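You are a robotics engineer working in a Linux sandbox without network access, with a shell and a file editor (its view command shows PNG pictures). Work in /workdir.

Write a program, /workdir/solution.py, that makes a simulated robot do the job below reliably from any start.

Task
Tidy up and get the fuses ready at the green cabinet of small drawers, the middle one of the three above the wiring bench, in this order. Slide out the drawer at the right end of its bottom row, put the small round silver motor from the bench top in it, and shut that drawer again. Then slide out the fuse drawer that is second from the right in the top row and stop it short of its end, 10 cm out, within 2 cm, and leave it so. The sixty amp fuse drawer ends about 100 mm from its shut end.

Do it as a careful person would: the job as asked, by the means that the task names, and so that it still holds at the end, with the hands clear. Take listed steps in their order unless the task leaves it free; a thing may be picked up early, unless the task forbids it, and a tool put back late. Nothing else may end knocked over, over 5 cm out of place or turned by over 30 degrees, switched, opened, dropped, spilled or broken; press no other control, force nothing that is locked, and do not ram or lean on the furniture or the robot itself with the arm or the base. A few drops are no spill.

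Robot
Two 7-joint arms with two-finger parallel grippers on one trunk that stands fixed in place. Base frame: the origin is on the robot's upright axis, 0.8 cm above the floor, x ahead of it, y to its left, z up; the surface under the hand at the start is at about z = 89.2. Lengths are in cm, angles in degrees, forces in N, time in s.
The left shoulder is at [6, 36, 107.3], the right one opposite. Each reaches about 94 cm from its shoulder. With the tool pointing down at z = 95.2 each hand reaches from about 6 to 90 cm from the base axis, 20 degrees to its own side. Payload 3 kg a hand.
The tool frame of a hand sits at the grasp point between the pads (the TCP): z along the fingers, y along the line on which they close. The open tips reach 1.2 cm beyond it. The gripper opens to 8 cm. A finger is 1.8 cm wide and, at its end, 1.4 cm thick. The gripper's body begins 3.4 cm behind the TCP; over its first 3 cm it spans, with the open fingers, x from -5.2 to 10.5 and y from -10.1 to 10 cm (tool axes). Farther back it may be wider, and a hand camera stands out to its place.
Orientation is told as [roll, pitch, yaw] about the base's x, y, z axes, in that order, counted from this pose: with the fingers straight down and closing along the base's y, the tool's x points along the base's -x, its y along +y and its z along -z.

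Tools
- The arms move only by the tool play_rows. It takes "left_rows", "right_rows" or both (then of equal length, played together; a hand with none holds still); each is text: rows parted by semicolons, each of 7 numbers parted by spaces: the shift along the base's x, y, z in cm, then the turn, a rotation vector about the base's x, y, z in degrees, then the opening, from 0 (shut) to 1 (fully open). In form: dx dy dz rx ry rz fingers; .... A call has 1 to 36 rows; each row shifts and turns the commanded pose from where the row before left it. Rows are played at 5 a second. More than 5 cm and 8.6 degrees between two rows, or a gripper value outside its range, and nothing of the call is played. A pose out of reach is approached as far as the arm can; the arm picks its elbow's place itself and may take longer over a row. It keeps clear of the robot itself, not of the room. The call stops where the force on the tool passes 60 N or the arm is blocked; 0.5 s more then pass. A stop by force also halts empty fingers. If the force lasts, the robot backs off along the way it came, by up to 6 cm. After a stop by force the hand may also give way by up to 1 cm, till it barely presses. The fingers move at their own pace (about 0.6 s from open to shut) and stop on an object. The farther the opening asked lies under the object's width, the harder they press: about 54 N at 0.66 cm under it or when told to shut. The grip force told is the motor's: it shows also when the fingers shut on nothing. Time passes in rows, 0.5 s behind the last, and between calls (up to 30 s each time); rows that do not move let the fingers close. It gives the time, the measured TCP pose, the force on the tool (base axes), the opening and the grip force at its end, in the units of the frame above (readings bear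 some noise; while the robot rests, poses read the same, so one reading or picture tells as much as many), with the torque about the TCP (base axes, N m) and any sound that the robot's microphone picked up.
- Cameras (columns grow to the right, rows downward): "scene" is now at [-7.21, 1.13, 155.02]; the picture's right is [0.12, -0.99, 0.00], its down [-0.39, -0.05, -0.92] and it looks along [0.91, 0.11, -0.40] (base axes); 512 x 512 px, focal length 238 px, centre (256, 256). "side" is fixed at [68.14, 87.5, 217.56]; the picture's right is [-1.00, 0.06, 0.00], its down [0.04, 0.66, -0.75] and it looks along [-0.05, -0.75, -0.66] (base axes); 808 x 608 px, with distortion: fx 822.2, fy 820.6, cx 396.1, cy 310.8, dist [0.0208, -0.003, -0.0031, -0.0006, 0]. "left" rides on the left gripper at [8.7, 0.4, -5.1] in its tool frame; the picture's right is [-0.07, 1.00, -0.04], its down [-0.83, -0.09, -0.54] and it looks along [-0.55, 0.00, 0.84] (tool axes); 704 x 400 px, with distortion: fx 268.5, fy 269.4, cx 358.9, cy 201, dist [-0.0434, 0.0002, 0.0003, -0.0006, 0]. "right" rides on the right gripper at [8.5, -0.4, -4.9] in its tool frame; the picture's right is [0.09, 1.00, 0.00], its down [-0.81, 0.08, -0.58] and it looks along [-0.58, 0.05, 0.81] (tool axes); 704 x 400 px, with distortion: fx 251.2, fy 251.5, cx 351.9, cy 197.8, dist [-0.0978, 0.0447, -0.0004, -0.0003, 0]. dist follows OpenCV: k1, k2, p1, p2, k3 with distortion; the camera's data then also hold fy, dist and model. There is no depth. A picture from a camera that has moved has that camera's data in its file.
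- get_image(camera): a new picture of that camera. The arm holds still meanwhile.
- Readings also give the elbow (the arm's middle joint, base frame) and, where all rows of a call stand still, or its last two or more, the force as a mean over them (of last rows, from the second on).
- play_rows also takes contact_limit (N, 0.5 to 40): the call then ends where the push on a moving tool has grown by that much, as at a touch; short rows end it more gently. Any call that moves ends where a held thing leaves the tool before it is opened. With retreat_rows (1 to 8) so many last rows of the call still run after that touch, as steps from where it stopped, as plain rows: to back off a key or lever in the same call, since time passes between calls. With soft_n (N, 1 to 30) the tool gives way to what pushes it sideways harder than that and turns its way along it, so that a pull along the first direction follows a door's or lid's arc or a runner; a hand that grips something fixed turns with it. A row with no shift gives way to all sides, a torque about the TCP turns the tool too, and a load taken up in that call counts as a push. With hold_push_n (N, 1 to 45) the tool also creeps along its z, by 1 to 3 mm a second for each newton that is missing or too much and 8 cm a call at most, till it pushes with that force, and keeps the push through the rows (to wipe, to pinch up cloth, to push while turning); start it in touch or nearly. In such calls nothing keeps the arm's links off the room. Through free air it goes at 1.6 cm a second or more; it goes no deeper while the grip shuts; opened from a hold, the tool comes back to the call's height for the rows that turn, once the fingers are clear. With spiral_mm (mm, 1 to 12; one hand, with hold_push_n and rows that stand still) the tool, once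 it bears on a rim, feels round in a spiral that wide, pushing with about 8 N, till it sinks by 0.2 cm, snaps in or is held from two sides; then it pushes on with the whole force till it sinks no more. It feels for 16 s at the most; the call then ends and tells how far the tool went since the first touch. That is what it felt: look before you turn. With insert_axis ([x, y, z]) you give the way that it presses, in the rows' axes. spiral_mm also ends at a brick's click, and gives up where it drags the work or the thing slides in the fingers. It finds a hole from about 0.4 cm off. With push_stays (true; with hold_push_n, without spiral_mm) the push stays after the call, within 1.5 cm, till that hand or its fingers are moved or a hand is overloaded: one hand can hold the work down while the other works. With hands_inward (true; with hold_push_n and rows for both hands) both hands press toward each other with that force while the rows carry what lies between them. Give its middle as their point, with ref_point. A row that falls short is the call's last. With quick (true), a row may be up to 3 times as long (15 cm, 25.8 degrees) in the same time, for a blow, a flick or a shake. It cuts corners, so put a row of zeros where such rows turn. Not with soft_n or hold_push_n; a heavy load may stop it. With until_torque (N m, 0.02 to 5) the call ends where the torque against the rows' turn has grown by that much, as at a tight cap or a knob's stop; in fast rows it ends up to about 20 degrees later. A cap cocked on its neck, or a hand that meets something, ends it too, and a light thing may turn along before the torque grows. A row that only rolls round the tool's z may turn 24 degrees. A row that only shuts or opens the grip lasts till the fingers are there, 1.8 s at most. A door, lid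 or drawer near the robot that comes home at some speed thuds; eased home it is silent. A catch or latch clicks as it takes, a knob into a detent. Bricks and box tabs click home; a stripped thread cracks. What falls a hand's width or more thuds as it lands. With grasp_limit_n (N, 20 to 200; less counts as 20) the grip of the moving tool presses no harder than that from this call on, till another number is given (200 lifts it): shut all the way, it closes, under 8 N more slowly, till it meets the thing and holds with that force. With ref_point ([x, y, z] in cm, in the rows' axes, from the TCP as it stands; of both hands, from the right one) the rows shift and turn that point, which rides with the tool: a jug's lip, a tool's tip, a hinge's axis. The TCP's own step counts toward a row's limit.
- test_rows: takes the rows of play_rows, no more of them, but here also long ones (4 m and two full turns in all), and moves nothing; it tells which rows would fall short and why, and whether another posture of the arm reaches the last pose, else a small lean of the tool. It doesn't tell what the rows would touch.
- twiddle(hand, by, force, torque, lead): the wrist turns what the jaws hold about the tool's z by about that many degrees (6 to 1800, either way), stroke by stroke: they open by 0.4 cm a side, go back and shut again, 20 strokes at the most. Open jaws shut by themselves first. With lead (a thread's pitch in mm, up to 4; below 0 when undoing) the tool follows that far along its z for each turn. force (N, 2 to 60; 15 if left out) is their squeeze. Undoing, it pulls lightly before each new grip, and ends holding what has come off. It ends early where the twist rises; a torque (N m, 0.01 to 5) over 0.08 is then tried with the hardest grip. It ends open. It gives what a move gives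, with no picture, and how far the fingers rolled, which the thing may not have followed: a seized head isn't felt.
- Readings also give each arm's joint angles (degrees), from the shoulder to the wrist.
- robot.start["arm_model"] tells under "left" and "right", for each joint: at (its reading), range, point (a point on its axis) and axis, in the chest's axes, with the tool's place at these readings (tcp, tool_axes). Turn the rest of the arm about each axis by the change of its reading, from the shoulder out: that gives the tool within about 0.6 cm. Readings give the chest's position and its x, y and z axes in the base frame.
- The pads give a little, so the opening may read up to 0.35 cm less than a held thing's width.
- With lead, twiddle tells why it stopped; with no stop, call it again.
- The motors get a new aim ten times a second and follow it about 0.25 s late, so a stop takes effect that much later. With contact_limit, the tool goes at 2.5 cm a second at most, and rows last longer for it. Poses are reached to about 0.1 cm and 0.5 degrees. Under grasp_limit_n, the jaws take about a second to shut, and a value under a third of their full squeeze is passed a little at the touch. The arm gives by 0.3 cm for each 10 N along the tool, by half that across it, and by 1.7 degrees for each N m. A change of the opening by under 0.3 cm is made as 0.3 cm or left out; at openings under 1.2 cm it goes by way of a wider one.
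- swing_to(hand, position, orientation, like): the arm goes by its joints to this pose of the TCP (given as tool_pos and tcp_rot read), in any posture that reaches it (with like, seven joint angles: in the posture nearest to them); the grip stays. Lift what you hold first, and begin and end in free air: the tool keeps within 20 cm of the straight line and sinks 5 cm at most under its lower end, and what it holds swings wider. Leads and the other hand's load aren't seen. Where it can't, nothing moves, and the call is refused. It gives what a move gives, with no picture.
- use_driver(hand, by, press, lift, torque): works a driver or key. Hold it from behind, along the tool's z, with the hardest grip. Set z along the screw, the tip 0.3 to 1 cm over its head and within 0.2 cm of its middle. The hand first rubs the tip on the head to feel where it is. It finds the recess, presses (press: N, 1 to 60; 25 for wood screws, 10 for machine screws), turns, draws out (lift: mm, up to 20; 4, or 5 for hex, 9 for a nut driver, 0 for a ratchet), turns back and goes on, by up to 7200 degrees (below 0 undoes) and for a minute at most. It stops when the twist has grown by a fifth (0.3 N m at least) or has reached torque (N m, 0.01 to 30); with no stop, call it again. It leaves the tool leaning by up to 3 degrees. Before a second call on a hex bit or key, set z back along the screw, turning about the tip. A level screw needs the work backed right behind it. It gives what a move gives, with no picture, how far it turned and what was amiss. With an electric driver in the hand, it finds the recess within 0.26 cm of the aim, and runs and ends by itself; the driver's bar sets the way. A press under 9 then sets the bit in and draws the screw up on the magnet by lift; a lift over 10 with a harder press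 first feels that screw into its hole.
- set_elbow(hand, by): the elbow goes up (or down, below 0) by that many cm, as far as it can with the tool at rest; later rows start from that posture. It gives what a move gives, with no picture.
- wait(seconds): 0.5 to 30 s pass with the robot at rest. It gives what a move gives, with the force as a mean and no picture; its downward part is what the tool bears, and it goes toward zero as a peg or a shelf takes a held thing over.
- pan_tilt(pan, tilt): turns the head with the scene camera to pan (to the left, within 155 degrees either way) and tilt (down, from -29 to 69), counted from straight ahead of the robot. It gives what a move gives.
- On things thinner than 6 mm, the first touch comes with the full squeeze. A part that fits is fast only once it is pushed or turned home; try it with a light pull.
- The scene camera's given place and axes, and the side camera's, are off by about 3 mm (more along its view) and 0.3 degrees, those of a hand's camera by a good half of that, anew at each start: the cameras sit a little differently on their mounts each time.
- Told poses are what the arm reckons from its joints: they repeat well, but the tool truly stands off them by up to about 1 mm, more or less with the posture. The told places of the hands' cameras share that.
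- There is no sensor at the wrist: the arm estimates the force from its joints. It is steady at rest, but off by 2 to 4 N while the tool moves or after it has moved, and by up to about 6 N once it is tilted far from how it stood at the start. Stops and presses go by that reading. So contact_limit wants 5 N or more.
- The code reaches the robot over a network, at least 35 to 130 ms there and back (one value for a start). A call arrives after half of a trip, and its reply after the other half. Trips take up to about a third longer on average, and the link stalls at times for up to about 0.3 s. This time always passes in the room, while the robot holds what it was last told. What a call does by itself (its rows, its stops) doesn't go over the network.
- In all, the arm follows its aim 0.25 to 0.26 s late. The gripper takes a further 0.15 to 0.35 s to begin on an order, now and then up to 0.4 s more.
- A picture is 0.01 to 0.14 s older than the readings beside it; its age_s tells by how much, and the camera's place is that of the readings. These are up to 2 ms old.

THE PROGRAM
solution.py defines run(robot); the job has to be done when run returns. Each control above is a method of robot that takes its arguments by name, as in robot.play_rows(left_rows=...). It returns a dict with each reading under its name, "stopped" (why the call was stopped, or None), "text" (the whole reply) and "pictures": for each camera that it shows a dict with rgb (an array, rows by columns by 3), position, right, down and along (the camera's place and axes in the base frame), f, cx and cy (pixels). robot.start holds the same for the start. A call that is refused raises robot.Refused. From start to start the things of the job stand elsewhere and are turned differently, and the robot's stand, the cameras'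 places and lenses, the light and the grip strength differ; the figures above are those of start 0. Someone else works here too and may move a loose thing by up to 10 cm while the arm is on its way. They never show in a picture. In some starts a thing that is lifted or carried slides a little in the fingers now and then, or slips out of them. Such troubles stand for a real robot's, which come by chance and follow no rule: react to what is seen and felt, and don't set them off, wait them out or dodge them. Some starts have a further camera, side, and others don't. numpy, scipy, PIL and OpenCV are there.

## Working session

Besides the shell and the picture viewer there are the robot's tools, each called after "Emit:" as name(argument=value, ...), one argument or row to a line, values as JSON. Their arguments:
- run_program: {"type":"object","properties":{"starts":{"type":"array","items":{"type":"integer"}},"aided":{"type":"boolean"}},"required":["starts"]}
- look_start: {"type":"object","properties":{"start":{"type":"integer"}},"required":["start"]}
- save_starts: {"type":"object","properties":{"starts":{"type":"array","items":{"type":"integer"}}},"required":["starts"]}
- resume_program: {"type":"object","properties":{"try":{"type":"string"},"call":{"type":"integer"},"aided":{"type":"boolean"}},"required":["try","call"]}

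Start 0 reads:
clock: 0.0
left_tool_pos: [57.31, 35.98, 130.64]
left_tcp_rot: [0.0, 0.0, 0.0]
left_wrist_force: [0.0, 0.0, 0.0]
left_moment: [0.0, 0.0, 0.0]
left_gripper_width: 8.01
left_grasp_force: 0.1
left_joint angles: [1.1, -5.8, -1.0, 90.5, -0.1, 95.3, 0.1]
left_elbow: [11.0, 36.01, 139.6]
right_tool_pos: [57.3, -36.01, 130.6]
right_tcp_rot: [0.0, 0.0, 0.0]
right_wrist_force: [0.0, 0.0, 0.0]
right_moment: [0.0, 0.0, 0.0]
right_gripper_width: 8.01
right_grasp_force: 0.1
right_joint angles: [1.2, -5.7, -1.1, 90.5, -0.1, 95.3, 0.1]
right_elbow: [10.99, -36.11, 139.59]
chest position: [0.0, -0.0, 107.29]
chest axes: [[1.0, 0.0, 0.0], [0.0, 1.0, 0.0], [0.0, 0.0, 1.0]]
head pan, tilt: [7.0, 23.4]
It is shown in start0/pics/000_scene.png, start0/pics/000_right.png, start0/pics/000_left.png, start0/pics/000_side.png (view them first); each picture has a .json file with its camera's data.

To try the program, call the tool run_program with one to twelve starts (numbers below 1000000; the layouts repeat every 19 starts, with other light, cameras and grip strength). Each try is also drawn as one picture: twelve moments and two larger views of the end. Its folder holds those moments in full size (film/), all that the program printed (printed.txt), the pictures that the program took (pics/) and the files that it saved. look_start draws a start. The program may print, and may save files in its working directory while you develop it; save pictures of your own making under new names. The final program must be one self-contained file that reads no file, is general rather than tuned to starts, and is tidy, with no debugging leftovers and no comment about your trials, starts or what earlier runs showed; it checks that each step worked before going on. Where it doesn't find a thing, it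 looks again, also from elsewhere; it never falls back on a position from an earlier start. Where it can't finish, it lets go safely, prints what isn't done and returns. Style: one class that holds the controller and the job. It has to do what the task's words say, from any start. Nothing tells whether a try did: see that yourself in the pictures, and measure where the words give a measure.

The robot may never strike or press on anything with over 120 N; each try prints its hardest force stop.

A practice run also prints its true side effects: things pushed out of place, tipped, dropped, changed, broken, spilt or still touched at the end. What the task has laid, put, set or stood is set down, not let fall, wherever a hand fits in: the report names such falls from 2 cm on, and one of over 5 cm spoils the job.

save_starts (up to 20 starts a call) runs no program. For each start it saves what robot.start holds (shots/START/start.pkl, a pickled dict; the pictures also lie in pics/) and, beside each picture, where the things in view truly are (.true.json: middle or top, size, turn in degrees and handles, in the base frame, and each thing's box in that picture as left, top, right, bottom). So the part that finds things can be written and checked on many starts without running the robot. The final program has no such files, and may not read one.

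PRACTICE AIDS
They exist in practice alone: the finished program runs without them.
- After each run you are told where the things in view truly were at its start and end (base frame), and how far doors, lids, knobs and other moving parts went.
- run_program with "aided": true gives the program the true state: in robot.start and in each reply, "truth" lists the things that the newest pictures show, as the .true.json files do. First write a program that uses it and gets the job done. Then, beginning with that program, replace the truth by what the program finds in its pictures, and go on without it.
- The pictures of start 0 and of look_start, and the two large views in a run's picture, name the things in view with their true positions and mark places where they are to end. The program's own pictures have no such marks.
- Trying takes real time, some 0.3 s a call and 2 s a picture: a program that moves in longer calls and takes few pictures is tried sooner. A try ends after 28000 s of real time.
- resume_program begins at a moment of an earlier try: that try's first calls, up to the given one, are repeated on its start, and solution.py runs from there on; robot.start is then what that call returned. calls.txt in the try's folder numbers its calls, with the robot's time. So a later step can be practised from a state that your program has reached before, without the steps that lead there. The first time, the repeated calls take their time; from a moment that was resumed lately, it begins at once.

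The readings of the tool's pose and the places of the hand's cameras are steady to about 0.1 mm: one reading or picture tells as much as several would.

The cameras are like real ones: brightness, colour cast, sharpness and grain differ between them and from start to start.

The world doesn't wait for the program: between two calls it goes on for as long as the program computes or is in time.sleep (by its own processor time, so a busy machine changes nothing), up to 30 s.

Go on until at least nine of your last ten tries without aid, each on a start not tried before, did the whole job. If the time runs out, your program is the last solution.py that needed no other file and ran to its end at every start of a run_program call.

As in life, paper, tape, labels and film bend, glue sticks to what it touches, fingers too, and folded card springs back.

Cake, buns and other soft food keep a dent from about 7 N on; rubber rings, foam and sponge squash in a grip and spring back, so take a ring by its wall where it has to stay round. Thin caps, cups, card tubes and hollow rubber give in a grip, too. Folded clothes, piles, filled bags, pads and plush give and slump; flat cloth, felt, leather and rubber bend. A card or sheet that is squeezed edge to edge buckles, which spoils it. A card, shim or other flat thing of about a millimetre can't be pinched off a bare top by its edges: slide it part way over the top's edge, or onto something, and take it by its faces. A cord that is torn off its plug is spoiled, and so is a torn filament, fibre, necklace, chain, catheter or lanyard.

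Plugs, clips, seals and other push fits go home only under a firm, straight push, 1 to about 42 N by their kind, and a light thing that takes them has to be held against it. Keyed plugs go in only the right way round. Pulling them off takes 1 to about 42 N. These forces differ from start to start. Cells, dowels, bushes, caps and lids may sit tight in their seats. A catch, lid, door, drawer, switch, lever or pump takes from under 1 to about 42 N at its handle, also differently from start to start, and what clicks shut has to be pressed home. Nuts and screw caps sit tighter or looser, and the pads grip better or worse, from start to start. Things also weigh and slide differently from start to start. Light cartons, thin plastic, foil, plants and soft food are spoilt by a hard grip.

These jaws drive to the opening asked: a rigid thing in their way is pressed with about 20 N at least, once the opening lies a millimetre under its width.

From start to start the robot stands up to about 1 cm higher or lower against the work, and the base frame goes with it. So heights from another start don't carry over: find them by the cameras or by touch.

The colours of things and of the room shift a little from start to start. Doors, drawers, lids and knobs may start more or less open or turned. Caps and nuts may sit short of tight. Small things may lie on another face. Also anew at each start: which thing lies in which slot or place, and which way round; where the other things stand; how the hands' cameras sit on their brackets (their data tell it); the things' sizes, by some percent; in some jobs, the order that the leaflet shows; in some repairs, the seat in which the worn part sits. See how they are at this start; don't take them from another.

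```bash
cd /workdir; ls -laR . | head -50; for f in start0/pics/*.json; do echo $f; cat $f; echo; done
```

```text
.:
total 16
drwxr-xr-x  4 agent agent 4096 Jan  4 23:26 .
drwxr-xr-x 22 root  root  4096 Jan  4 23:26 ..
drwxr-xr-x  2 agent agent 4096 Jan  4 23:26 pics
drwxr-xr-x  3 agent agent 4096 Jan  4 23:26 start0

./pics:
total 8
drwxr-xr-x 2 agent agent 4096 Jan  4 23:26 .
drwxr-xr-x 4 agent agent 4096 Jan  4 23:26 ..

./start0:
total 12
drwxr-xr-x 3 agent agent 4096 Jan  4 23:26 .
drwxr-xr-x 4 agent agent 4096 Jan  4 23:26 ..
drwxr-xr-x 2 agent agent 4096 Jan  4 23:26 pics

./start0/pics:
total 1852
drwxr-xr-x 2 agent agent   4096 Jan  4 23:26 .
drwxr-xr-x 3 agent agent   4096 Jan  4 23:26 ..
-rw-r--r-- 1 agent agent    274 Jan  1  1970 000_left.json
-rw-r--r-- 1 agent agent 337975 Jan  1  1970 000_left.png
-rw-r--r-- 1 agent agent    277 Jan  1  1970 000_right.json
-rw-r--r-- 1 agent agent 356336 Jan  1  1970 000_right.png
-rw-r--r-- 1 agent agent    195 Jan  1  1970 000_scene.json
-rw-r--r-- 1 agent agent 423710 Jan  1  1970 000_scene.png
-rw-r--r-- 1 agent agent    273 Jan  1  1970 000_side.json
-rw-r--r-- 1 agent agent 748168 Jan  1  1970 000_side.png
start0/pics/000_left.json
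{"position": [48.61, 36.35, 135.76], "right": [0.075, 0.9962, 0.0434], "down": [0.8351, -0.0866, 0.5432], "along": [0.545, -0.0044, -0.8384], "f": 268.5, "cx": 358.9, "cy": 201.0, "fy": 269.4, "dist": [-0.0434, 0.0002, 0.0003, -0.0006, 0], "model": "radial", "age_s": 0.044}
start0/pics/000_right.json
{"position": [48.67, -36.34, 135.35], "right": [-0.0887, 0.996, -0.0046], "down": [0.8081, 0.0747, 0.5843], "along": [0.5823, 0.0482, -0.8116], "f": 251.2, "cx": 351.9, "cy": 197.8, "fy": 251.5, "dist": [-0.0978, 0.0447, -0.0004, -0.0003, 0], "model": "radial", "age_s": 0.038}
start0/pics/000_scene.json
{"position": [-7.21, 1.13, 155.02], "right": [0.1217, -0.9926, 0.0], "down": [-0.3939, -0.0483, -0.9179], "along": [0.9111, 0.1117, -0.3968], "f": 238.3, "cx": 256.0, "cy": 256.0, "age_s": 0.045}
start0/pics/000_side.json
{"position": [68.14, 87.5, 217.56], "right": [-0.998, 0.0624, 0.0], "down": [0.0415, 0.6631, -0.7473], "along": [-0.0467, -0.7459, -0.6644], "f": 822.2, "cx": 396.1, "cy": 310.8, "fy": 820.6, "dist": [0.0208, -0.003, -0.0031, -0.0006, 0], "model": "radial", "age_s": 0.015}
```

View /workdir/start0/pics/000_scene.png

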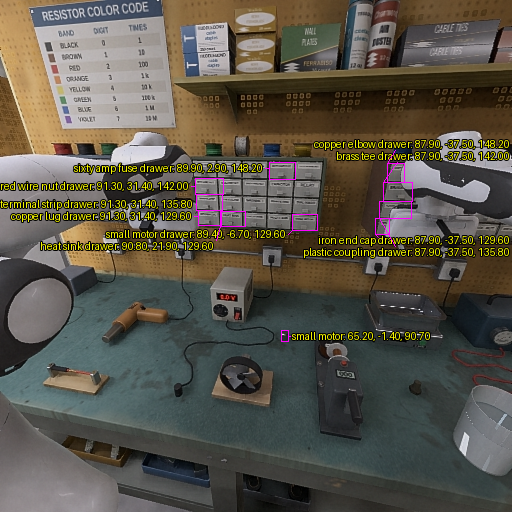

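View /workdir/start0/pics/000_right.png

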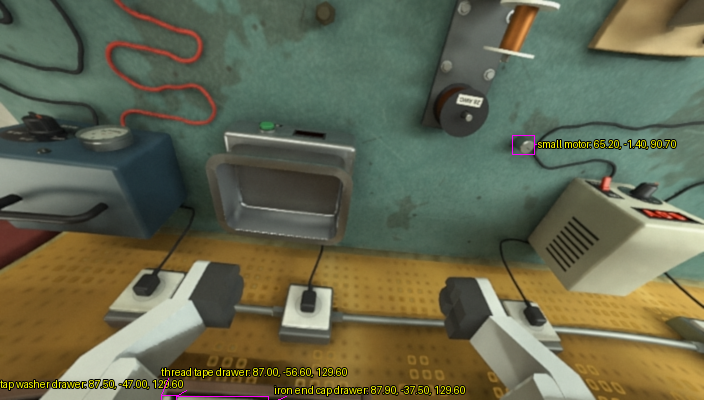

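View /workdir/start0/pics/000_left.png

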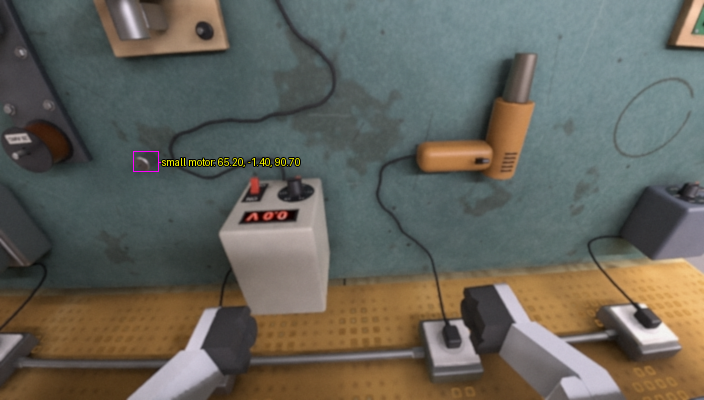

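View /workdir/start0/pics/000_side.png

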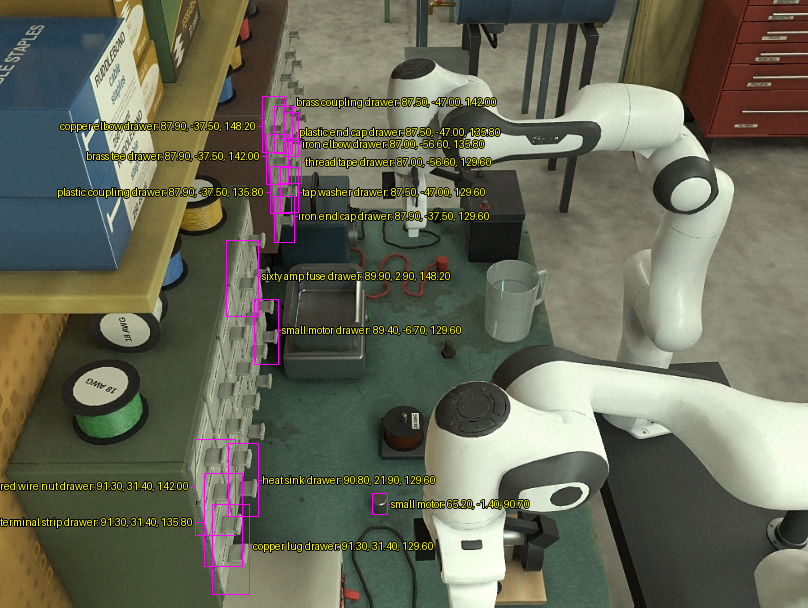

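Emit:
save_starts(
  starts=[0,1,2,3,4,5,6,7,8,9,10,11,12,13,14,15,16,17,18,19],
)

```text
shots/0: start.pkl, pics/000_scene.true.json, pics/000_right.true.json, pics/000_left.true.json, pics/000_side.true.json
shots/1: start.pkl, pics/000_scene.true.json, pics/000_right.true.json, pics/000_left.true.json, pics/000_side.true.json
shots/2: start.pkl, pics/000_scene.true.json, pics/000_right.true.json, pics/000_left.true.json, pics/000_side.true.json
shots/3: start.pkl, pics/000_scene.true.json, pics/000_right.true.json, pics/000_left.true.json, pics/000_side.true.json
shots/4: start.pkl, pics/000_scene.true.json, pics/000_right.true.json, pics/000_left.true.json, pics/000_side.true.json
shots/5: start.pkl, pics/000_scene.true.json, pics/000_right.true.json, pics/000_left.true.json, pics/000_side.true.json
shots/6: start.pkl, pics/000_scene.true.json, pics/000_right.true.json, pics/000_left.true.json, pics/000_side.true.json
shots/7: start.pkl, pics/000_scene.true.json, pics/000_right.true.json, pics/000_left.true.json, pics/000_side.true.json
shots/8: start.pkl, pics/000_scene.true.json, pics/000_right.true.json, pics/000_left.true.json, pics/000_side.true.json
shots/9: start.pkl, pics/000_scene.true.json, pics/000_right.true.json, pics/000_left.true.json, pics/000_side.true.json
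shots/10: start.pkl, pics/000_scene.true.json, pics/000_right.true.json, pics/000_left.true.json, pics/000_side.true.json
shots/11: start.pkl, pics/000_scene.true.json, pics/000_right.true.json, pics/000_left.true.json, pics/000_side.true.json
shots/12: start.pkl, pics/000_scene.true.json, pics/000_right.true.json, pics/000_left.true.json, pics/000_side.true.json
shots/13: start.pkl, pics/000_scene.true.json, pics/000_right.true.json, pics/000_left.true.json, pics/000_side.true.json
shots/14: start.pkl, pics/000_scene.true.json, pics/000_right.true.json, pics/000_left.true.json, pics/000_side.true.json
shots/15: start.pkl, pics/000_scene.true.json, pics/000_right.true.json, pics/000_left.true.json, pics/000_side.true.json
shots/16: start.pkl, pics/000_scene.true.json, pics/000_right.true.json, pics/000_left.true.json, pics/000_side.true.json
shots/17: start.pkl, pics/000_scene.true.json, pics/000_right.true.json, pics/000_left.true.json, pics/000_side.true.json
shots/18: start.pkl, pics/000_scene.true.json, pics/000_right.true.json, pics/000_left.true.json, pics/000_side.true.json
shots/19: start.pkl, pics/000_scene.true.json, pics/000_right.true.json, pics/000_left.true.json, pics/000_side.true.json
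```

```bash
cd /workdir; ls -R shots/0; cat shots/0/pics/000_scene.true.json; echo; python3 -c "
import pickle
d=pickle.load(open('shots/0/start.pkl','rb'))
for k,v in d.items():
    if k=='pictures':
        for c,p in v.items(): print(c,{a:(b if a!='rgb' else b.shape) for a,b in p.items()})
    else: print(k,':',v)
"; nproc; free -g; python3 -V; python3 -c "import cv2,scipy,numpy;print(cv2.__version__,scipy.__version__,numpy.__version__)"; pip list 2>/dev/null
```

```text
shots/0:
pics
start.pkl

shots/0/pics:
000_left.json
000_left.png
000_left.true.json
000_right.json
000_right.png
000_right.true.json
000_scene.json
000_scene.png
000_scene.true.json
000_side.json
000_side.png
000_side.true.json
{"time_s": 0.0, "things": [{"name": "small motor drawer", "centre": [89.4, -6.7, 129.6], "handles": [[81.0, -6.2, 129.3]], "moves": "slides", "axis": [-1.0, 0.05, 0.0], "now": 0.0, "shut_open": [0.0, 13.3], "box": [292, 214, 317, 230]}, {"name": "small motor", "centre": [65.2, -1.4, 90.7], "size": [2.7, 2.6, 3.1], "yaw": -80.0, "tilt": 0, "foot_top_z": [89.2, 92.3], "box": [281, 330, 288, 341]}, {"name": "sixty amp fuse drawer", "centre": [89.9, 2.9, 148.2], "handles": [[81.4, 3.3, 147.9]], "moves": "slides", "axis": [-1.0, 0.05, 0.0], "now": 0.0, "shut_open": [0.0, 13.3], "box": [269, 162, 295, 179]}, {"name": "iron end cap drawer", "centre": [87.9, -37.5, 129.6], "handles": [[79.5, -37.1, 129.3]], "moves": "slides", "axis": [-1.0, 0.05, 0.0], "now": 0.0, "shut_open": [0.0, 13.3], "box": [375, 218, 389, 234]}, {"name": "plastic coupling drawer", "centre": [87.9, -37.5, 135.8], "handles": [[79.5, -37.1, 135.5]], "moves": "slides", "axis": [-1.0, 0.05, 0.0], "now": 0.0, "shut_open": [0.0, 13.3], "box": [379, 201, 411, 218]}, {"name": "tap washer drawer", "centre": [87.5, -47.0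, 129.6], "handles": [[79.0, -46.6, 129.3]], "moves": "slides", "axis": [-1.0, 0.05, 0.0], "now": 0.0, "shut_open": [0.0, 13.3]}, {"name": "plastic end cap drawer", "centre": [87.5, -47.0, 135.8], "handles": [[79.0, -46.6, 135.5]], "moves": "slides", "axis": [-1.0, 0.05, 0.0], "now": 0.0, "shut_open": [0.0, 13.3]}, {"name": "brass tee drawer", "centre": [87.9, -37.5, 142.0], "handles": [[79.5, -37.1, 141.7]], "moves": "slides", "axis": [-1.0, 0.05, 0.0], "now": 0.0, "shut_open": [0.0, 13.3], "box": [383, 182, 412, 201]}, {"name": "brass coupling drawer", "centre": [87.5, -47.0, 142.0], "handles": [[79.0, -46.6, 141.7]], "moves": "slides", "axis": [-1.0, 0.05, 0.0], "now": 0.0, "shut_open": [0.0, 13.3]}, {"name": "copper lug drawer", "centre": [91.3, 31.4, 129.6], "handles": [[82.8, 31.8, 129.3]], "moves": "slides", "axis": [-1.0, 0.05, 0.0], "now": 0.0, "shut_open": [0.0, 13.3], "box": [198, 210, 221, 225]}, {"name": "terminal strip drawer", "centre": [91.3, 31.4, 135.8], "handles": [[82.8, 31.8, 135.5]], "moves": "slides", "axis": [-1.0, 0.05, 0.0], "now": 0.0, "shut_open": [0.0, 13.3], "box": [196, 194, 222, 210]}, {"name": "copper elbow drawer", "centre": [87.9, -37.5, 148.2], "handles": [[79.5, -37.1, 147.9]], "moves": "slides", "axis": [-1.0, 0.05, 0.0], "now": 0.0, "shut_open": [0.0, 13.3], "box": [387, 163, 404, 182]}, {"name": "thread tape drawer", "centre": [87.0, -56.6, 129.6], "handles": [[78.5, -56.1, 129.3]], "moves": "slides", "axis": [-1.0, 0.05, 0.0], "now": 0.0, "shut_open": [0.0, 13.3]}, {"name": "red wire nut drawer", "centre": [91.3, 31.4, 142.0], "handles": [[82.8, 31.8, 141.7]], "moves": "slides", "axis": [-1.0, 0.05, 0.0], "now": 0.0, "shut_open": [0.0, 13.3], "box": [195, 178, 223, 194]}, {"name": "heat sink drawer", "centre": [90.8, 21.9, 129.6],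 "handles": [[82.4, 22.3, 129.3]], "moves": "slides", "axis": [-1.0, 0.05, 0.0], "now": 0.0, "shut_open": [0.0, 13.3], "box": [220, 211, 245, 226]}, {"name": "iron elbow drawer", "centre": [87.0, -56.6, 135.8], "handles": [[78.5, -56.1, 135.5]], "moves": "slides", "axis": [-1.0, 0.05, 0.0], "now": 0.0, "shut_open": [0.0, 13.3]}]}
stopped : None
text : clock: 0.0
left_tool_pos: [57.31, 35.98, 130.64]
left_tcp_rot: [0.0, 0.0, 0.0]
left_wrist_force: [0.0, 0.0, 0.0]
left_moment: [0.0, 0.0, 0.0]
left_gripper_width: 8.01
left_grasp_force: 0.1
left_joint angles: [1.1, -5.8, -1.0, 90.5, -0.1, 95.3, 0.1]
left_elbow: [11.0, 36.01, 139.6]
right_tool_pos: [57.3, -36.01, 130.6]
right_tcp_rot: [0.0, 0.0, 0.0]
right_wrist_force: [0.0, 0.0, 0.0]
right_moment: [0.0, 0.0, 0.0]
right_gripper_width: 8.01
right_grasp_force: 0.1
right_joint angles: [1.2, -5.7, -1.1, 90.5, -0.1, 95.3, 0.1]
right_elbow: [10.99, -36.11, 139.59]
chest position: [0.0, -0.0, 107.29]
chest axes: [[1.0, 0.0, 0.0], [0.0, 1.0, 0.0], [0.0, 0.0, 1.0]]
head pan, tilt: [7.0, 23.4]
clock : 0.0
left_tool_pos : [57.31, 35.98, 130.64]
left_tcp_rot : [0.0, 0.0, 0.0]
left_wrist_force : [0.0, 0.0, 0.0]
left_moment : [0.0, 0.0, 0.0]
left_gripper_width : 8.01
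left_grasp_force : 0.1
left_joint angles : [1.1, -5.8, -1.0, 90.5, -0.1, 95.3, 0.1]
left_elbow : [11.0, 36.01, 139.6]
right_tool_pos : [57.3, -36.01, 130.6]
right_tcp_rot : [0.0, 0.0, 0.0]
right_wrist_force : [0.0, 0.0, 0.0]
right_moment : [0.0, 0.0, 0.0]
right_gripper_width : 8.01
right_grasp_force : 0.1
right_joint angles : [1.2, -5.7, -1.1, 90.5, -0.1, 95.3, 0.1]
right_elbow : [10.99, -36.11, 139.59]
chest position : [0.0, -0.0, 107.29]
chest axes : [[1.0, 0.0, 0.0], [0.0, 1.0, 0.0], [0.0, 0.0, 1.0]]
head pan, tilt : [7.0, 23.4]
scene {'position': array([ -7.21,   1.13, 155.02]), 'right': array([ 0.1217, -0.9926,  0.    ]), 'down': array([-0.3939, -0.0483, -0.9179]), 'along': array([ 0.9111,  0.1117, -0.3968]), 'f': 238.3, 'cx': 256.0, 'cy': 256.0, 'age_s': 0.045, 'rgb': (512, 512, 3)}
right {'position': array([ 48.67, -36.34, 135.35]), 'right': array([-0.0887,  0.996 , -0.0046]), 'down': array([0.8081, 0.0747, 0.5843]), 'along': array([ 0.5823,  0.0482, -0.8116]), 'f': 251.2, 'cx': 351.9, 'cy': 197.8, 'fy': 251.5, 'dist': array([-0.0978,  0.0447, -0.0004, -0.0003,  0.    ]), 'model': 'radial', 'age_s': 0.038, 'rgb': (400, 704, 3)}
left {'position': array([ 48.61,  36.35, 135.76]), 'right': array([0.075 , 0.9962, 0.0434]), 'down': array([ 0.8351, -0.0866,  0.5432]), 'along': array([ 0.545 , -0.0044, -0.8384]), 'f': 268.5, 'cx': 358.9, 'cy': 201.0, 'fy': 269.4, 'dist': array([-0.0434,  0.0002,  0.0003, -0.0006,  0.    ]), 'model': 'radial', 'age_s': 0.044, 'rgb': (400, 704, 3)}
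side {'position': array([ 68.14,  87.5 , 217.56]), 'right': array([-0.998 ,  0.0624,  0.    ]), 'down': array([ 0.0415,  0.6631, -0.7473]), 'along': array([-0.0467, -0.7459, -0.6644]), 'f': 822.2, 'cx': 396.1, 'cy': 310.8, 'fy': 820.6, 'dist': array([ 0.0208, -0.003 , -0.0031, -0.0006,  0.    ]), 'model': 'radial', 'age_s': 0.015, 'rgb': (608, 808, 3)}
arm_model : {'left': {'at': [1.12, -5.75, -1.02, 90.45, -0.12, 95.3, 0.08], 'range': [[-164.0, 164.0], [-99.0, 99.0], [-164.0, 164.0], [6.0, 174.0], [-164.0, 164.0], [-33.0, 179.0], [-209.0, 119.0]], 'point': [[6.0, 36.0, 0.0], [6.0, 36.0, 0.0], [2.83, 36.06, 31.44], [11.04, 36.05, 32.27], [48.52, 36.0, 44.03], [48.52, 36.0, 44.03], [57.32, 35.99, 33.33]], 'axis': [[0.0, 0.0, -1.0], [0.0196, 0.9998, 0.0], [0.1002, -0.002, -0.995], [0.0018, 1.0, -0.0018], [-0.9957, 0.0017, -0.0924], [0.0017, 1.0, 0.0002], [0.0, -0.0002, 1.0]], 'slides': [False, False, False, False, False, False, False], 'tcp': [57.32, 35.99, 23.33], 'tool_axes': [[-1.0, 0.0003, 0.0], [0.0003, 1.0, 0.0002], [0.0, 0.0002, -1.0]]}, 'right': {'at': [1.23, -5.75, -1.14, 90.46, -0.13, 95.28, 0.09], 'range': [[-164.0, 164.0], [-99.0, 99.0], [-164.0, 164.0], [6.0, 174.0], [-164.0, 164.0], [-33.0, 179.0], [-209.0, 119.0]], 'point': [[6.0, -36.0, 0.0], [6.0, -36.0, 0.0], [2.84, -36.07, 31.44], [11.05, -36.06, 32.27], [48.52, -36.01, 44.02], [48.52, -36.01, 44.02], [57.32, -36.0, 33.32]], 'axis': [[0.0, 0.0, 1.0], [-0.0215, 0.9998, 0.0], [-0.1001, -0.0022, 0.995], [-0.0017, 1.0, 0.002], [0.9958, 0.0015, 0.092], [-0.0015, 1.0, -0.0003], [0.0, -0.0003, -1.0]], 'slides': [False, False, False, False, False, False, False], 'tcp': [57.32, -36.01, 23.32], 'tool_axes': [[-1.0, 0.0001, 0.0], [0.0001, 1.0, -0.0003], [0.0, -0.0003, -1.0]]}}
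2
               total        used        free      shared  buff/cache   available
Mem:               3           0           3           0           0           3
Swap:              0           0           0
Python 3.13.15
4.12.0 1.16.1 2.3.5
```

```bash
cd /workdir; cat > summ.py <<'E'
import json,pickle,glob,sys,os
for s in sorted(int(x) for x in os.listdir('shots')):
    T={}
    for f in glob.glob(f'shots/{s}/pics/*.true.json'):
        for t in json.load(open(f))['things']: T[t['name']]=t
    d=pickle.load(open(f'shots/{s}/start.pkl','rb'))
    m=T.get('small motor',{});a=T.get('small motor drawer',{});b=T.get('sixty amp fuse drawer',{})
    print(s,'M',m.get('centre'),m.get('size'),m.get('yaw'),m.get('tilt'),m.get('foot_top_z'),'| A',a.get('handles'),a.get('axis'),a.get('now'),a.get('shut_open'),'| B',b.get('handles'),b.get('now'),d['head pan, tilt'],d['left_tool_pos'],d['right_tool_pos'],list(d['pictures']))
    print('    ',[ (n,t['now']) for n,t in T.items() if t.get('now')], [n for n in T if 'drawer' not in n])
E
python3 summ.py
python3 - <<'E'
from PIL import Image
for k in range(2):
    W=Image.new('RGB',(512*3,512*2))
    for i in range(6):
        W.paste(Image.open(f'shots/{k*6+i}/pics/000_scene.png'),((i%3)*512,(i//3)*512))
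    W.save(f'pics/m{k}.png')
E
```

```text
0 M [65.2, -1.4, 90.7] [2.7, 2.6, 3.1] -80.0 0 [89.2, 92.3] | A [[81.0, -6.2, 129.3]] [-1.0, 0.05, 0.0] 0.0 [0.0, 13.3] | B [[81.4, 3.3, 147.9]] 0.0 [7.0, 23.4] [57.31, 35.98, 130.64] [57.3, -36.01, 130.6] ['scene', 'right', 'left', 'side']
     [] ['small motor']
1 M [57.5, 6.8, 91.7] [2.8, 2.7, 3.0] -91.0 0 [90.2, 93.2] | A [[72.7, 3.3, 130.4]] [-1.0, -0.1, 0.0] 2.64 [0.0, 13.3] | B [[74.4, 13.1, 149.0]] 0.0 [1.7, 26.3] [57.34, 36.0, 130.64] [57.36, -35.97, 130.57] ['scene', 'right', 'left', 'side']
     [('small motor drawer', 2.64)] ['small motor']
2 M [64.4, -3.1, 91.6] [2.4, 2.4, 3.2] -109.0 0 [90.0, 93.2] | A [[78.0, -5.5, 130.2]] [-1.0, 0.08, 0.0] 0.0 [0.0, 13.3] | B [[78.7, 4.0, 148.8]] 0.0 [7.0, 25.9] [57.32, 35.93, 130.62] [57.3, -36.03, 130.6] ['scene', 'right', 'left', 'side']
     [] ['small motor']
3 M [60.9, 10.8, 92.3] [2.8, 2.7, 3.0] -103.0 0 [90.8, 93.8] | A [[77.1, 5.8, 131.0]] [-1.0, 0.09, 0.0] 2.63 [0.0, 13.3] | B [[80.5, 15.0, 149.6]] 0.0 [1.1, 18.5] [57.29, 36.06, 130.66] [57.36, -36.03, 130.69] ['scene', 'right', 'left', 'side']
     [('small motor drawer', 2.63)] ['small motor']
4 M [67.5, -2.2, 91.6] [2.8, 2.7, 2.8] -92.0 0 [90.2, 93.0] | A [[81.4, -3.2, 130.3]] [-1.0, -0.03, 0.0] 0.0 [0.0, 13.3] | B [[81.2, 6.3, 148.9]] 0.0 [-5.5, 24.9] [57.29, 35.98, 130.58] [57.33, -36.01, 130.61] ['scene', 'right', 'left', 'side']
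     [] ['small motor', 'terminal strip']
5 M [60.6, -3.4, 91.3] [2.8, 2.7, 3.2] -78.0 0 [89.6, 92.9] | A [[76.4, -7.1, 129.8]] [-1.0, 0.0, 0.0] 2.53 [0.0, 13.3] | B [[78.9, 2.4, 148.4]] 0.0 [4.9, 26.8] [57.35, 35.98, 130.59] [57.31, -35.99, 130.54] ['scene', 'right', 'left', 'side']
     [('small motor drawer', 2.53)] ['small motor', 'red wire nut']
6 M [62.4, 7.9, 90.5] [2.6, 2.6, 2.9] -103.0 0 [89.0, 91.9] | A [[72.6, 2.8, 129.2]] [-1.0, 0.05, 0.0] 2.51 [0.0, 13.3] | B [[75.6, 12.1, 147.8]] 0.0 [12.9, 23.0] [57.38, 35.97, 130.59] [57.31, -35.99, 130.73] ['scene', 'right', 'left', 'side']
     [('small motor drawer', 2.51)] ['small motor']
7 M [66.0, -6.1, 91.6] [2.6, 2.5, 3.0] -107.0 0 [90.1, 93.1] | A [[79.0, -11.9, 130.3]] [-0.99, 0.11, 0.0] 2.58 [0.0, 13.3] | B [[82.5, -2.7, 148.9]] 0.0 [-1.0, 25.4] [57.3, 36.01, 130.62] [57.31, -36.04, 130.62] ['scene', 'right', 'left', 'side']
     [('small motor drawer', 2.58)] ['small motor', 'coil winder crank']
8 M [62.7, 2.1, 90.5] [2.4, 2.4, 3.0] -86.0 0 [89.0, 92.0] | A [[78.4, -1.1, 129.2]] [-0.99, -0.12, 0.0] 2.52 [0.0, 13.3] | B [[79.8, 8.6, 147.8]] 0.0 [1.1, 24.6] [57.32, 36.01, 130.65] [57.33, -36.06, 130.61] ['scene', 'right', 'left', 'side']
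     [('small motor drawer', 2.52)] ['small motor']
9 M [63.8, 11.9, 92.0] [2.7, 2.6, 3.2] -84.0 0 [90.4, 93.6] | A [[80.4, 5.6, 130.6]] [-0.99, 0.1, 0.0] 0.0 [0.0, 13.3] | B [[81.3, 15.0, 149.2]] 0.0 [12.3, 20.9] [57.36, 35.95, 130.57] [57.32, -36.07, 130.56] ['scene', 'right', 'left', 'side']
     [] ['small motor', 'terminal strip']
10 M [63.6, -0.5, 91.7] [2.8, 2.7, 3.2] -82.0 0 [90.1, 93.3] | A [[77.1, -5.6, 130.3]] [-1.0, 0.06, 0.0] 2.54 [0.0, 13.3] | B [[80.2, 3.7, 148.9]] 0.0 [5.2, 24.8] [57.3, 36.04, 130.59] [57.33, -36.02, 130.58] ['scene', 'right', 'left', 'side']
     [('small motor drawer', 2.54)] ['small motor', 'copper lug', 'terminal strip']
11 M [62.4, 2.7, 92.2] [2.7, 2.6, 2.9] -85.0 0 [90.8, 93.7] | A [[78.4, -1.9, 130.9]] [-1.0, -0.02, 0.0] 2.52 [0.0, 13.3] | B [[80.7, 7.6, 149.5]] 0.0 [-7.2, 21.0] [57.32, 36.01, 130.64] [57.29, -36.02, 130.63] ['scene', 'right', 'left', 'side']
     [('small motor drawer', 2.52)] ['small motor', 'copper elbow']
12 M [55.8, 4.6, 91.4] [2.8, 2.7, 2.8] -88.0 0 [90.0, 92.8] | A [[70.8, 2.0, 130.2]] [-1.0, -0.04, 0.0] 2.57 [0.0, 13.3] | B [[73.0, 11.6, 148.8]] 0.0 [3.4, 22.2] [57.33, 36.03, 130.63] [57.31, -35.97, 130.63] ['scene', 'right', 'left', 'side']
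     [('small motor drawer', 2.57)] ['small motor']
13 M [64.4, 1.5, 91.9] [2.7, 2.7, 3.2] -102.0 0 [90.3, 93.4] | A [[78.5, -3.7, 130.4]] [-1.0, 0.1, 0.0] 2.56 [0.0, 13.3] | B [[81.9, 5.5, 149.0]] 0.0 [8.7, 24.8] [57.31, 36.0, 130.64] [57.31, -36.02, 130.66] ['scene', 'right', 'left', 'side']
     [('small motor drawer', 2.56)] ['small motor']
14 M [65.4, -7.6, 91.2] [2.8, 2.7, 3.0] -75.0 0 [89.7, 92.7] | A [[78.0, -8.5, 129.9]] [-1.0, 0.03, 0.0] 2.57 [0.0, 13.3] | B [[80.8, 0.9, 148.5]] 0.0 [0.5, 25.1] [57.32, 36.03, 130.66] [57.31, -36.07, 130.65] ['scene', 'right', 'left', 'side']
     [('small motor drawer', 2.57)] ['small motor', 'coil winder reset button', 'terminal strip', 'coil winder crank']
15 M [63.5, -2.2, 90.6] [2.4, 2.4, 3.1] -108.0 0 [89.0, 92.1] | A [[77.5, -7.4, 129.2]] [-0.99, 0.1, 0.0] 2.61 [0.0, 13.3] | B [[81.1, 1.8, 147.8]] 0.0 [-5.9, 21.9] [57.3, 35.98, 130.66] [57.3, -35.99, 130.63] ['scene', 'right', 'left', 'side']
     [('small motor drawer', 2.61)] ['small motor']
16 M [69.7, 7.6, 90.8] [2.5, 2.5, 3.1] -101.0 0 [89.2, 92.3] | A [[79.1, 3.6, 129.4]] [-1.0, -0.08, 0.0] 2.54 [0.0, 13.3] | B [[80.9, 13.3, 148.0]] 0.0 [0.9, 21.8] [57.33, 36.01, 130.64] [57.32, -36.04, 130.67] ['scene', 'right', 'left', 'side']
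     [('small motor drawer', 2.54)] ['small motor', 'brass coupling']
17 M [58.2, -3.5, 91.3] [2.6, 2.5, 3.2] -75.0 0 [89.7, 92.9] | A [[72.7, -7.4, 129.9]] [-1.0, 0.06, 0.0] 2.62 [0.0, 13.3] | B [[75.8, 2.0, 148.5]] 0.0 [-6.1, 20.5] [57.31, 36.04, 130.62] [57.33, -36.0, 130.62] ['scene', 'right', 'left', 'side']
     [('small motor drawer', 2.62)] ['small motor']
18 M [62.8, -7.1, 90.8] [2.4, 2.3, 2.8] -113.0 0 [89.4, 92.2] | A [[76.4, -13.3, 129.6]] [-1.0, 0.1, 0.0] 2.52 [0.0, 13.3] | B [[79.9, -4.1, 148.2]] 0.0 [-2.3, 27.2] [57.34, 36.0, 130.65] [57.31, -35.96, 130.6] ['scene', 'right', 'left', 'side']
     [('small motor drawer', 2.52)] ['small motor', 'copper elbow', 'coil winder crank']
19 M [65.2, -1.4, 90.7] [2.7, 2.6, 3.1] -80.0 0 [89.2, 92.3] | A [[81.0, -6.2, 129.3]] [-1.0, 0.05, 0.0] 0.0 [0.0, 13.3] | B [[81.4, 3.3, 147.9]] 0.0 [-1.8, 23.9] [57.33, 36.01, 130.63] [57.29, -35.98, 130.61] ['scene', 'right', 'left', 'side']
     [] ['small motor', 'coil winder crank', 'bench power supply voltage dial']
```

View /workdir/pics/m0.png

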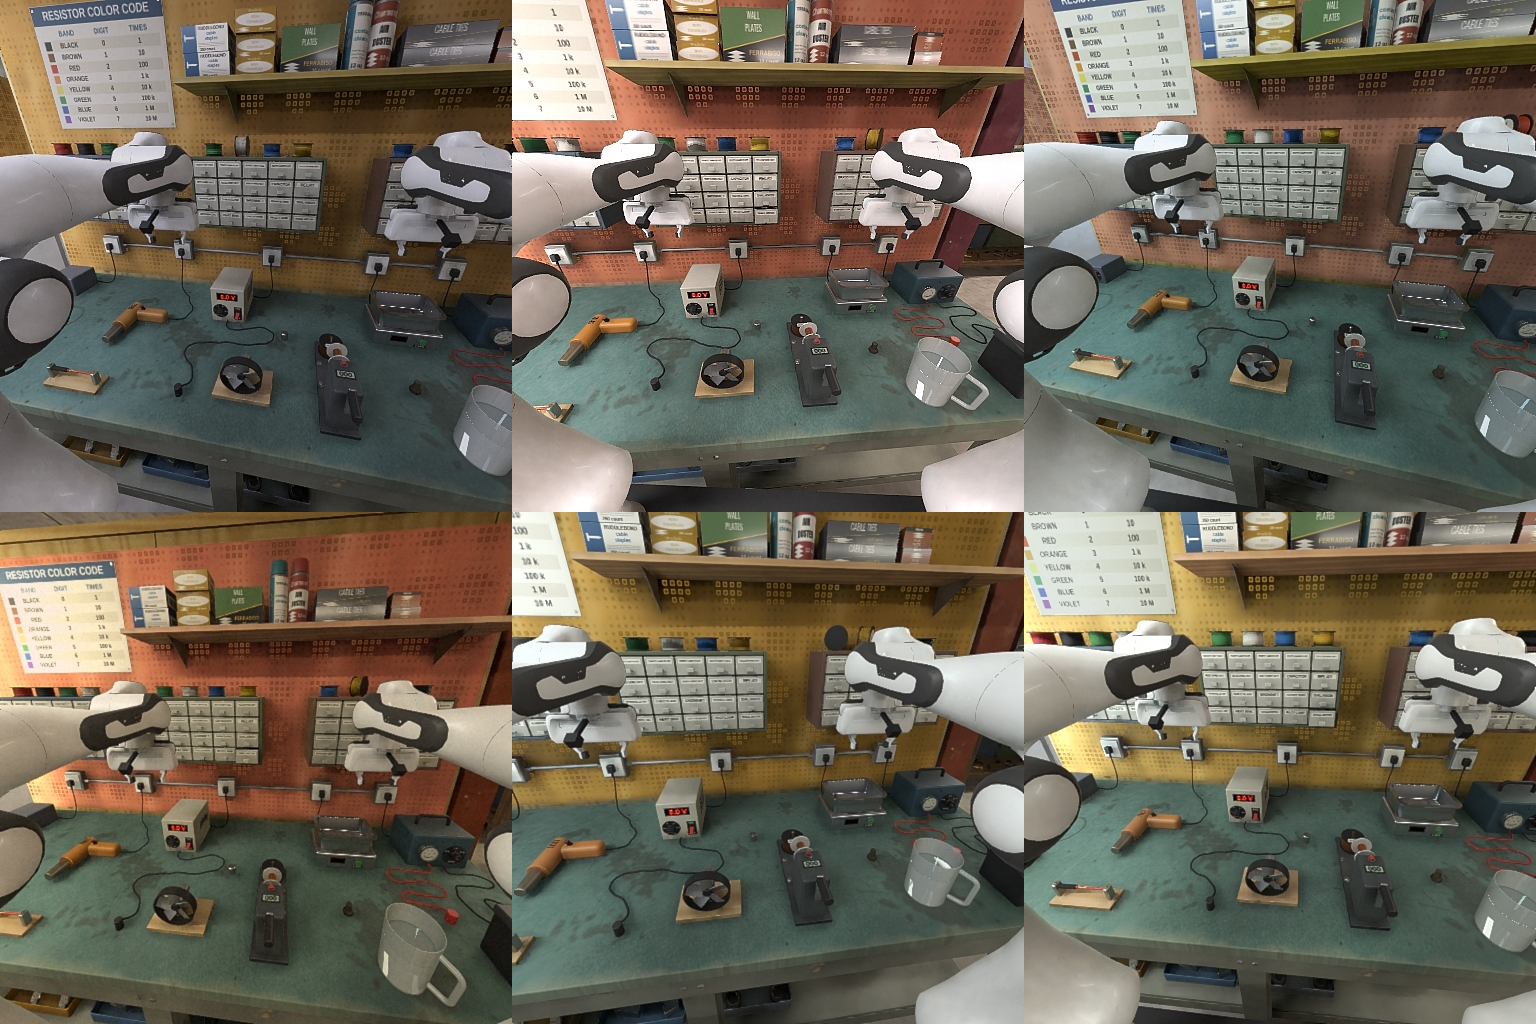

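View /workdir/pics/m1.png

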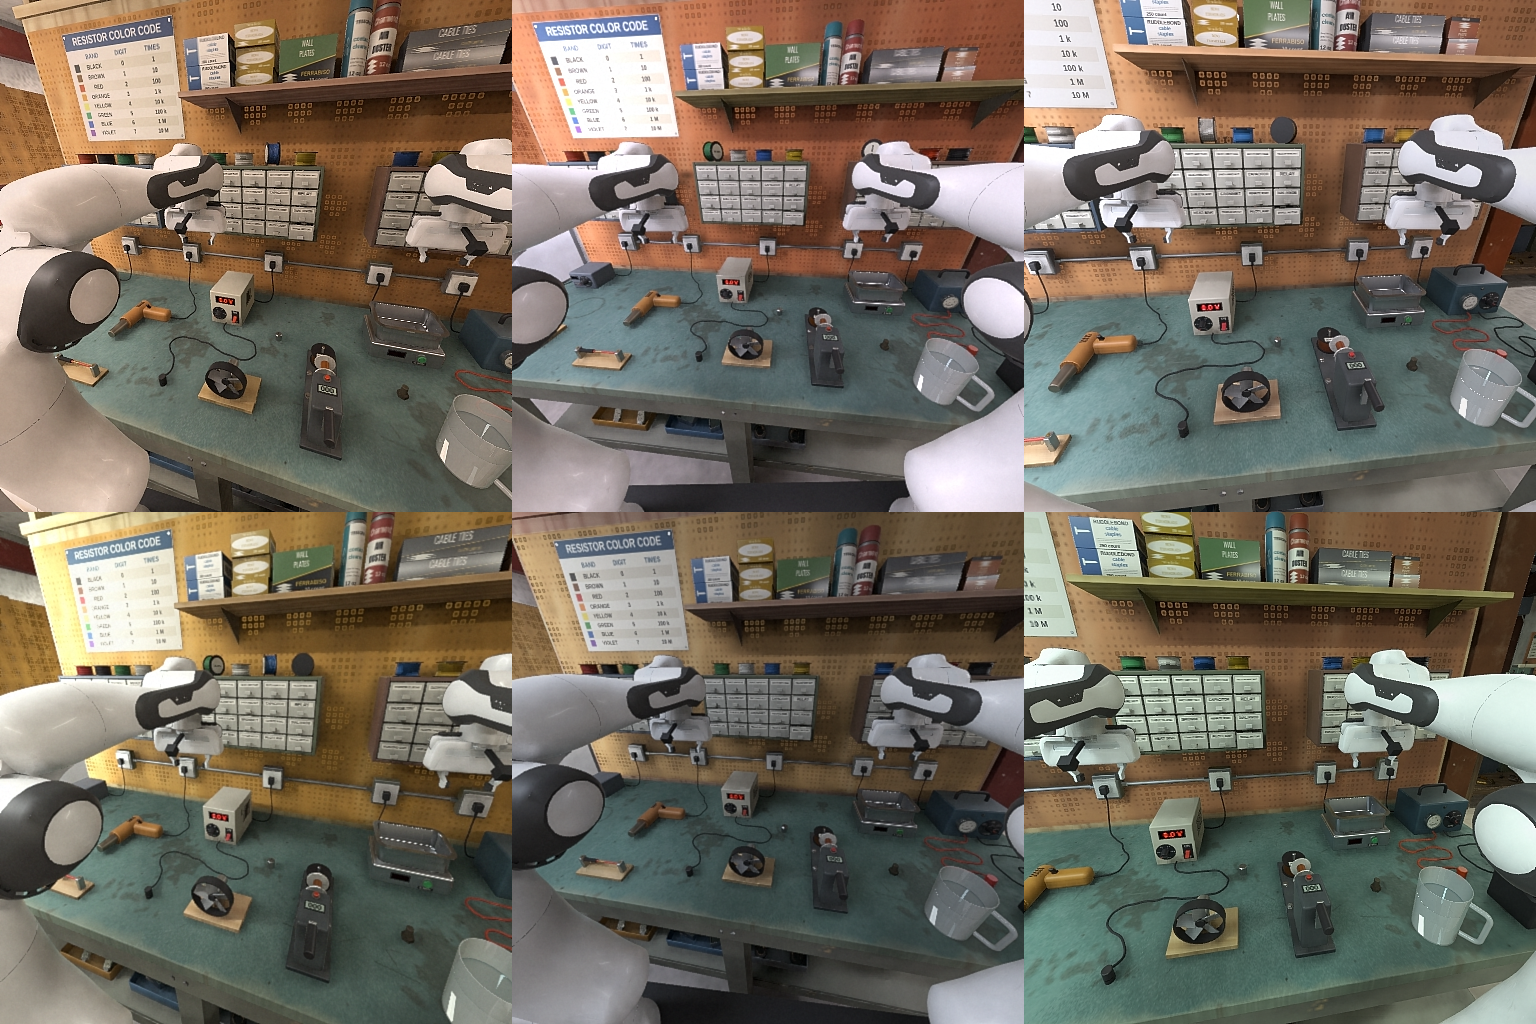

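```bash
cd /workdir; python3 - <<'E'
from PIL import Image
import json
W=Image.new('RGB',(808*2,608*2))
for i in range(4):
    W.paste(Image.open(f'shots/{i+1}/pics/000_side.png'),((i%2)*808,(i//2)*608))
W.save(f'pics/s0.png')
for s in range(20):
    print(s,[ (c,json.load(open(f'shots/{s}/pics/000_{c}.json'))['position'],json.load(open(f'shots/{s}/pics/000_{c}.json'))['f'],Image.open(f'shots/{s}/pics/000_{c}.png').size) for c in ['scene','side','right','left']])
E
```

```text
0 [('scene', [-7.21, 1.13, 155.02], 238.3, (512, 512)), ('side', [68.14, 87.5, 217.56], 822.2, (808, 608)), ('right', [48.67, -36.34, 135.35], 251.2, (704, 400)), ('left', [48.61, 36.35, 135.76], 268.5, (704, 400))]
1 [('scene', [-7.23, 0.27, 154.56], 213.3, (512, 512)), ('side', [21.54, 38.56, 201.66], 674.8, (808, 608)), ('right', [48.47, -35.76, 135.67], 264.3, (704, 400)), ('left', [48.68, 35.66, 135.79], 251.4, (704, 400))]
2 [('scene', [-7.28, 1.12, 154.62], 229.7, (512, 512)), ('side', [61.26, 72.62, 231.91], 830.4, (808, 608)), ('right', [48.76, -35.79, 135.8], 254.5, (704, 400)), ('left', [48.7, 36.06, 135.78], 262.2, (704, 400))]
3 [('scene', [-7.07, 0.18, 155.83], 221.5, (512, 512)), ('side', [24.53, 51.16, 195.01], 603.9, (808, 608)), ('right', [48.88, -35.45, 135.64], 271.2, (704, 400)), ('left', [48.67, 36.56, 136.12], 312.8, (704, 400))]
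4 [('scene', [-7.22, -0.88, 154.78], 253.6, (512, 512)), ('side', [61.74, 77.32, 176.26], 572.0, (808, 608)), ('right', [48.33, -36.09, 135.45], 293.8, (704, 400)), ('left', [48.03, 36.17, 136.14], 272.2, (704, 400))]
5 [('scene', [-7.28, 0.78, 154.47], 241.3, (512, 512)), ('side', [-18.12, 108.62, 219.15], 814.0, (808, 608)), ('right', [48.13, -35.38, 135.44], 282.4, (704, 400)), ('left', [48.4, 36.05, 136.06], 331.9, (704, 400))]
6 [('scene', [-7.37, 2.06, 155.09], 224.5, (512, 512)), ('side', [68.78, -63.48, 193.94], 668.7, (808, 608)), ('right', [48.4, -35.63, 135.54], 313.6, (704, 400)), ('left', [48.2, 36.37, 135.79], 286.5, (704, 400))]
7 [('scene', [-7.2, -0.16, 154.69], 202.1, (512, 512)), ('side', [-5.15, 118.57, 212.67], 806.0, (808, 608)), ('right', [48.29, -36.31, 135.44], 248.6, (704, 400)), ('left', [48.94, 36.51, 135.92], 251.8, (704, 400))]
8 [('scene', [-7.18, 0.17, 154.83], 259.3, (512, 512)), ('side', [9.1, -68.09, 214.92], 812.5, (808, 608)), ('right', [48.69, -35.35, 135.65], 324.6, (704, 400)), ('left', [48.54, 35.37, 136.05], 301.6, (704, 400))]
9 [('scene', [-7.32, 1.99, 155.42], 249.4, (512, 512)), ('side', [73.4, 75.4, 179.67], 529.2, (808, 608)), ('right', [48.02, -35.92, 135.78], 304.7, (704, 400)), ('left', [48.22, 35.87, 136.03], 290.6, (704, 400))]
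10 [('scene', [-7.22, 0.84, 154.79], 201.4, (512, 512)), ('side', [18.53, 53.74, 181.45], 544.5, (808, 608)), ('right', [48.41, -35.78, 135.66], 290.4, (704, 400)), ('left', [48.14, 36.5, 136.07], 258.0, (704, 400))]
11 [('scene', [-7.18, -1.16, 155.41], 257.1, (512, 512)), ('side', [47.65, -48.78, 203.0], 658.5, (808, 608)), ('right', [48.25, -36.25, 135.37], 268.3, (704, 400)), ('left', [48.49, 35.43, 135.83], 267.3, (704, 400))]
12 [('scene', [-7.14, 0.54, 155.22], 234.2, (512, 512)), ('side', [18.83, 36.07, 201.88], 639.6, (808, 608)), ('right', [48.29, -35.38, 135.83], 259.3, (704, 400)), ('left', [49.19, 36.02, 135.6], 263.9, (704, 400))]
13 [('scene', [-7.29, 1.4, 154.79], 234.5, (512, 512)), ('side', [28.0, 41.5, 198.03], 647.2, (808, 608)), ('right', [48.93, -36.23, 135.44], 261.2, (704, 400)), ('left', [48.89, 36.03, 135.89], 265.1, (704, 400))]
14 [('scene', [-7.19, 0.09, 154.75], 263.2, (512, 512)), ('side', [-19.46, 106.0, 218.67], 847.1, (808, 608)), ('right', [48.21, -35.86, 135.42], 246.6, (704, 400)), ('left', [48.4, 35.4, 135.8], 322.0, (704, 400))]
15 [('scene', [-7.17, -0.95, 155.27], 264.4, (512, 512)), ('side', [4.98, 67.87, 211.07], 822.2, (808, 608)), ('right', [48.36, -35.91, 135.68], 283.2, (704, 400)), ('left', [48.93, 36.34, 135.72], 267.6, (704, 400))]
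16 [('scene', [-7.11, 0.14, 155.28], 211.4, (512, 512)), ('side', [15.47, -74.31, 214.34], 755.7, (808, 608)), ('right', [48.72, -36.48, 135.58], 311.3, (704, 400)), ('left', [49.14, 35.48, 135.64], 247.4, (704, 400))]
17 [('scene', [-7.15, -0.99, 155.48], 214.8, (512, 512)), ('side', [26.69, 43.7, 198.67], 665.5, (808, 608)), ('right', [48.46, -36.06, 135.43], 280.0, (704, 400)), ('left', [48.38, 36.09, 135.82], 296.6, (704, 400))]
18 [('scene', [-7.26, -0.37, 154.41], 200.4, (512, 512)), ('side', [0.55, -64.15, 212.88], 822.2, (808, 608)), ('right', [48.82, -35.65, 135.66], 260.9, (704, 400)), ('left', [49.02, 35.41, 135.66], 282.1, (704, 400))]
19 [('scene', [-7.16, -0.29, 154.94], 261.4, (512, 512)), ('side', [62.51, -54.81, 200.71], 672.4, (808, 608)), ('right', [47.86, -35.45, 135.83], 268.5, (704, 400)), ('left', [48.82, 36.47, 135.89], 271.5, (704, 400))]
```

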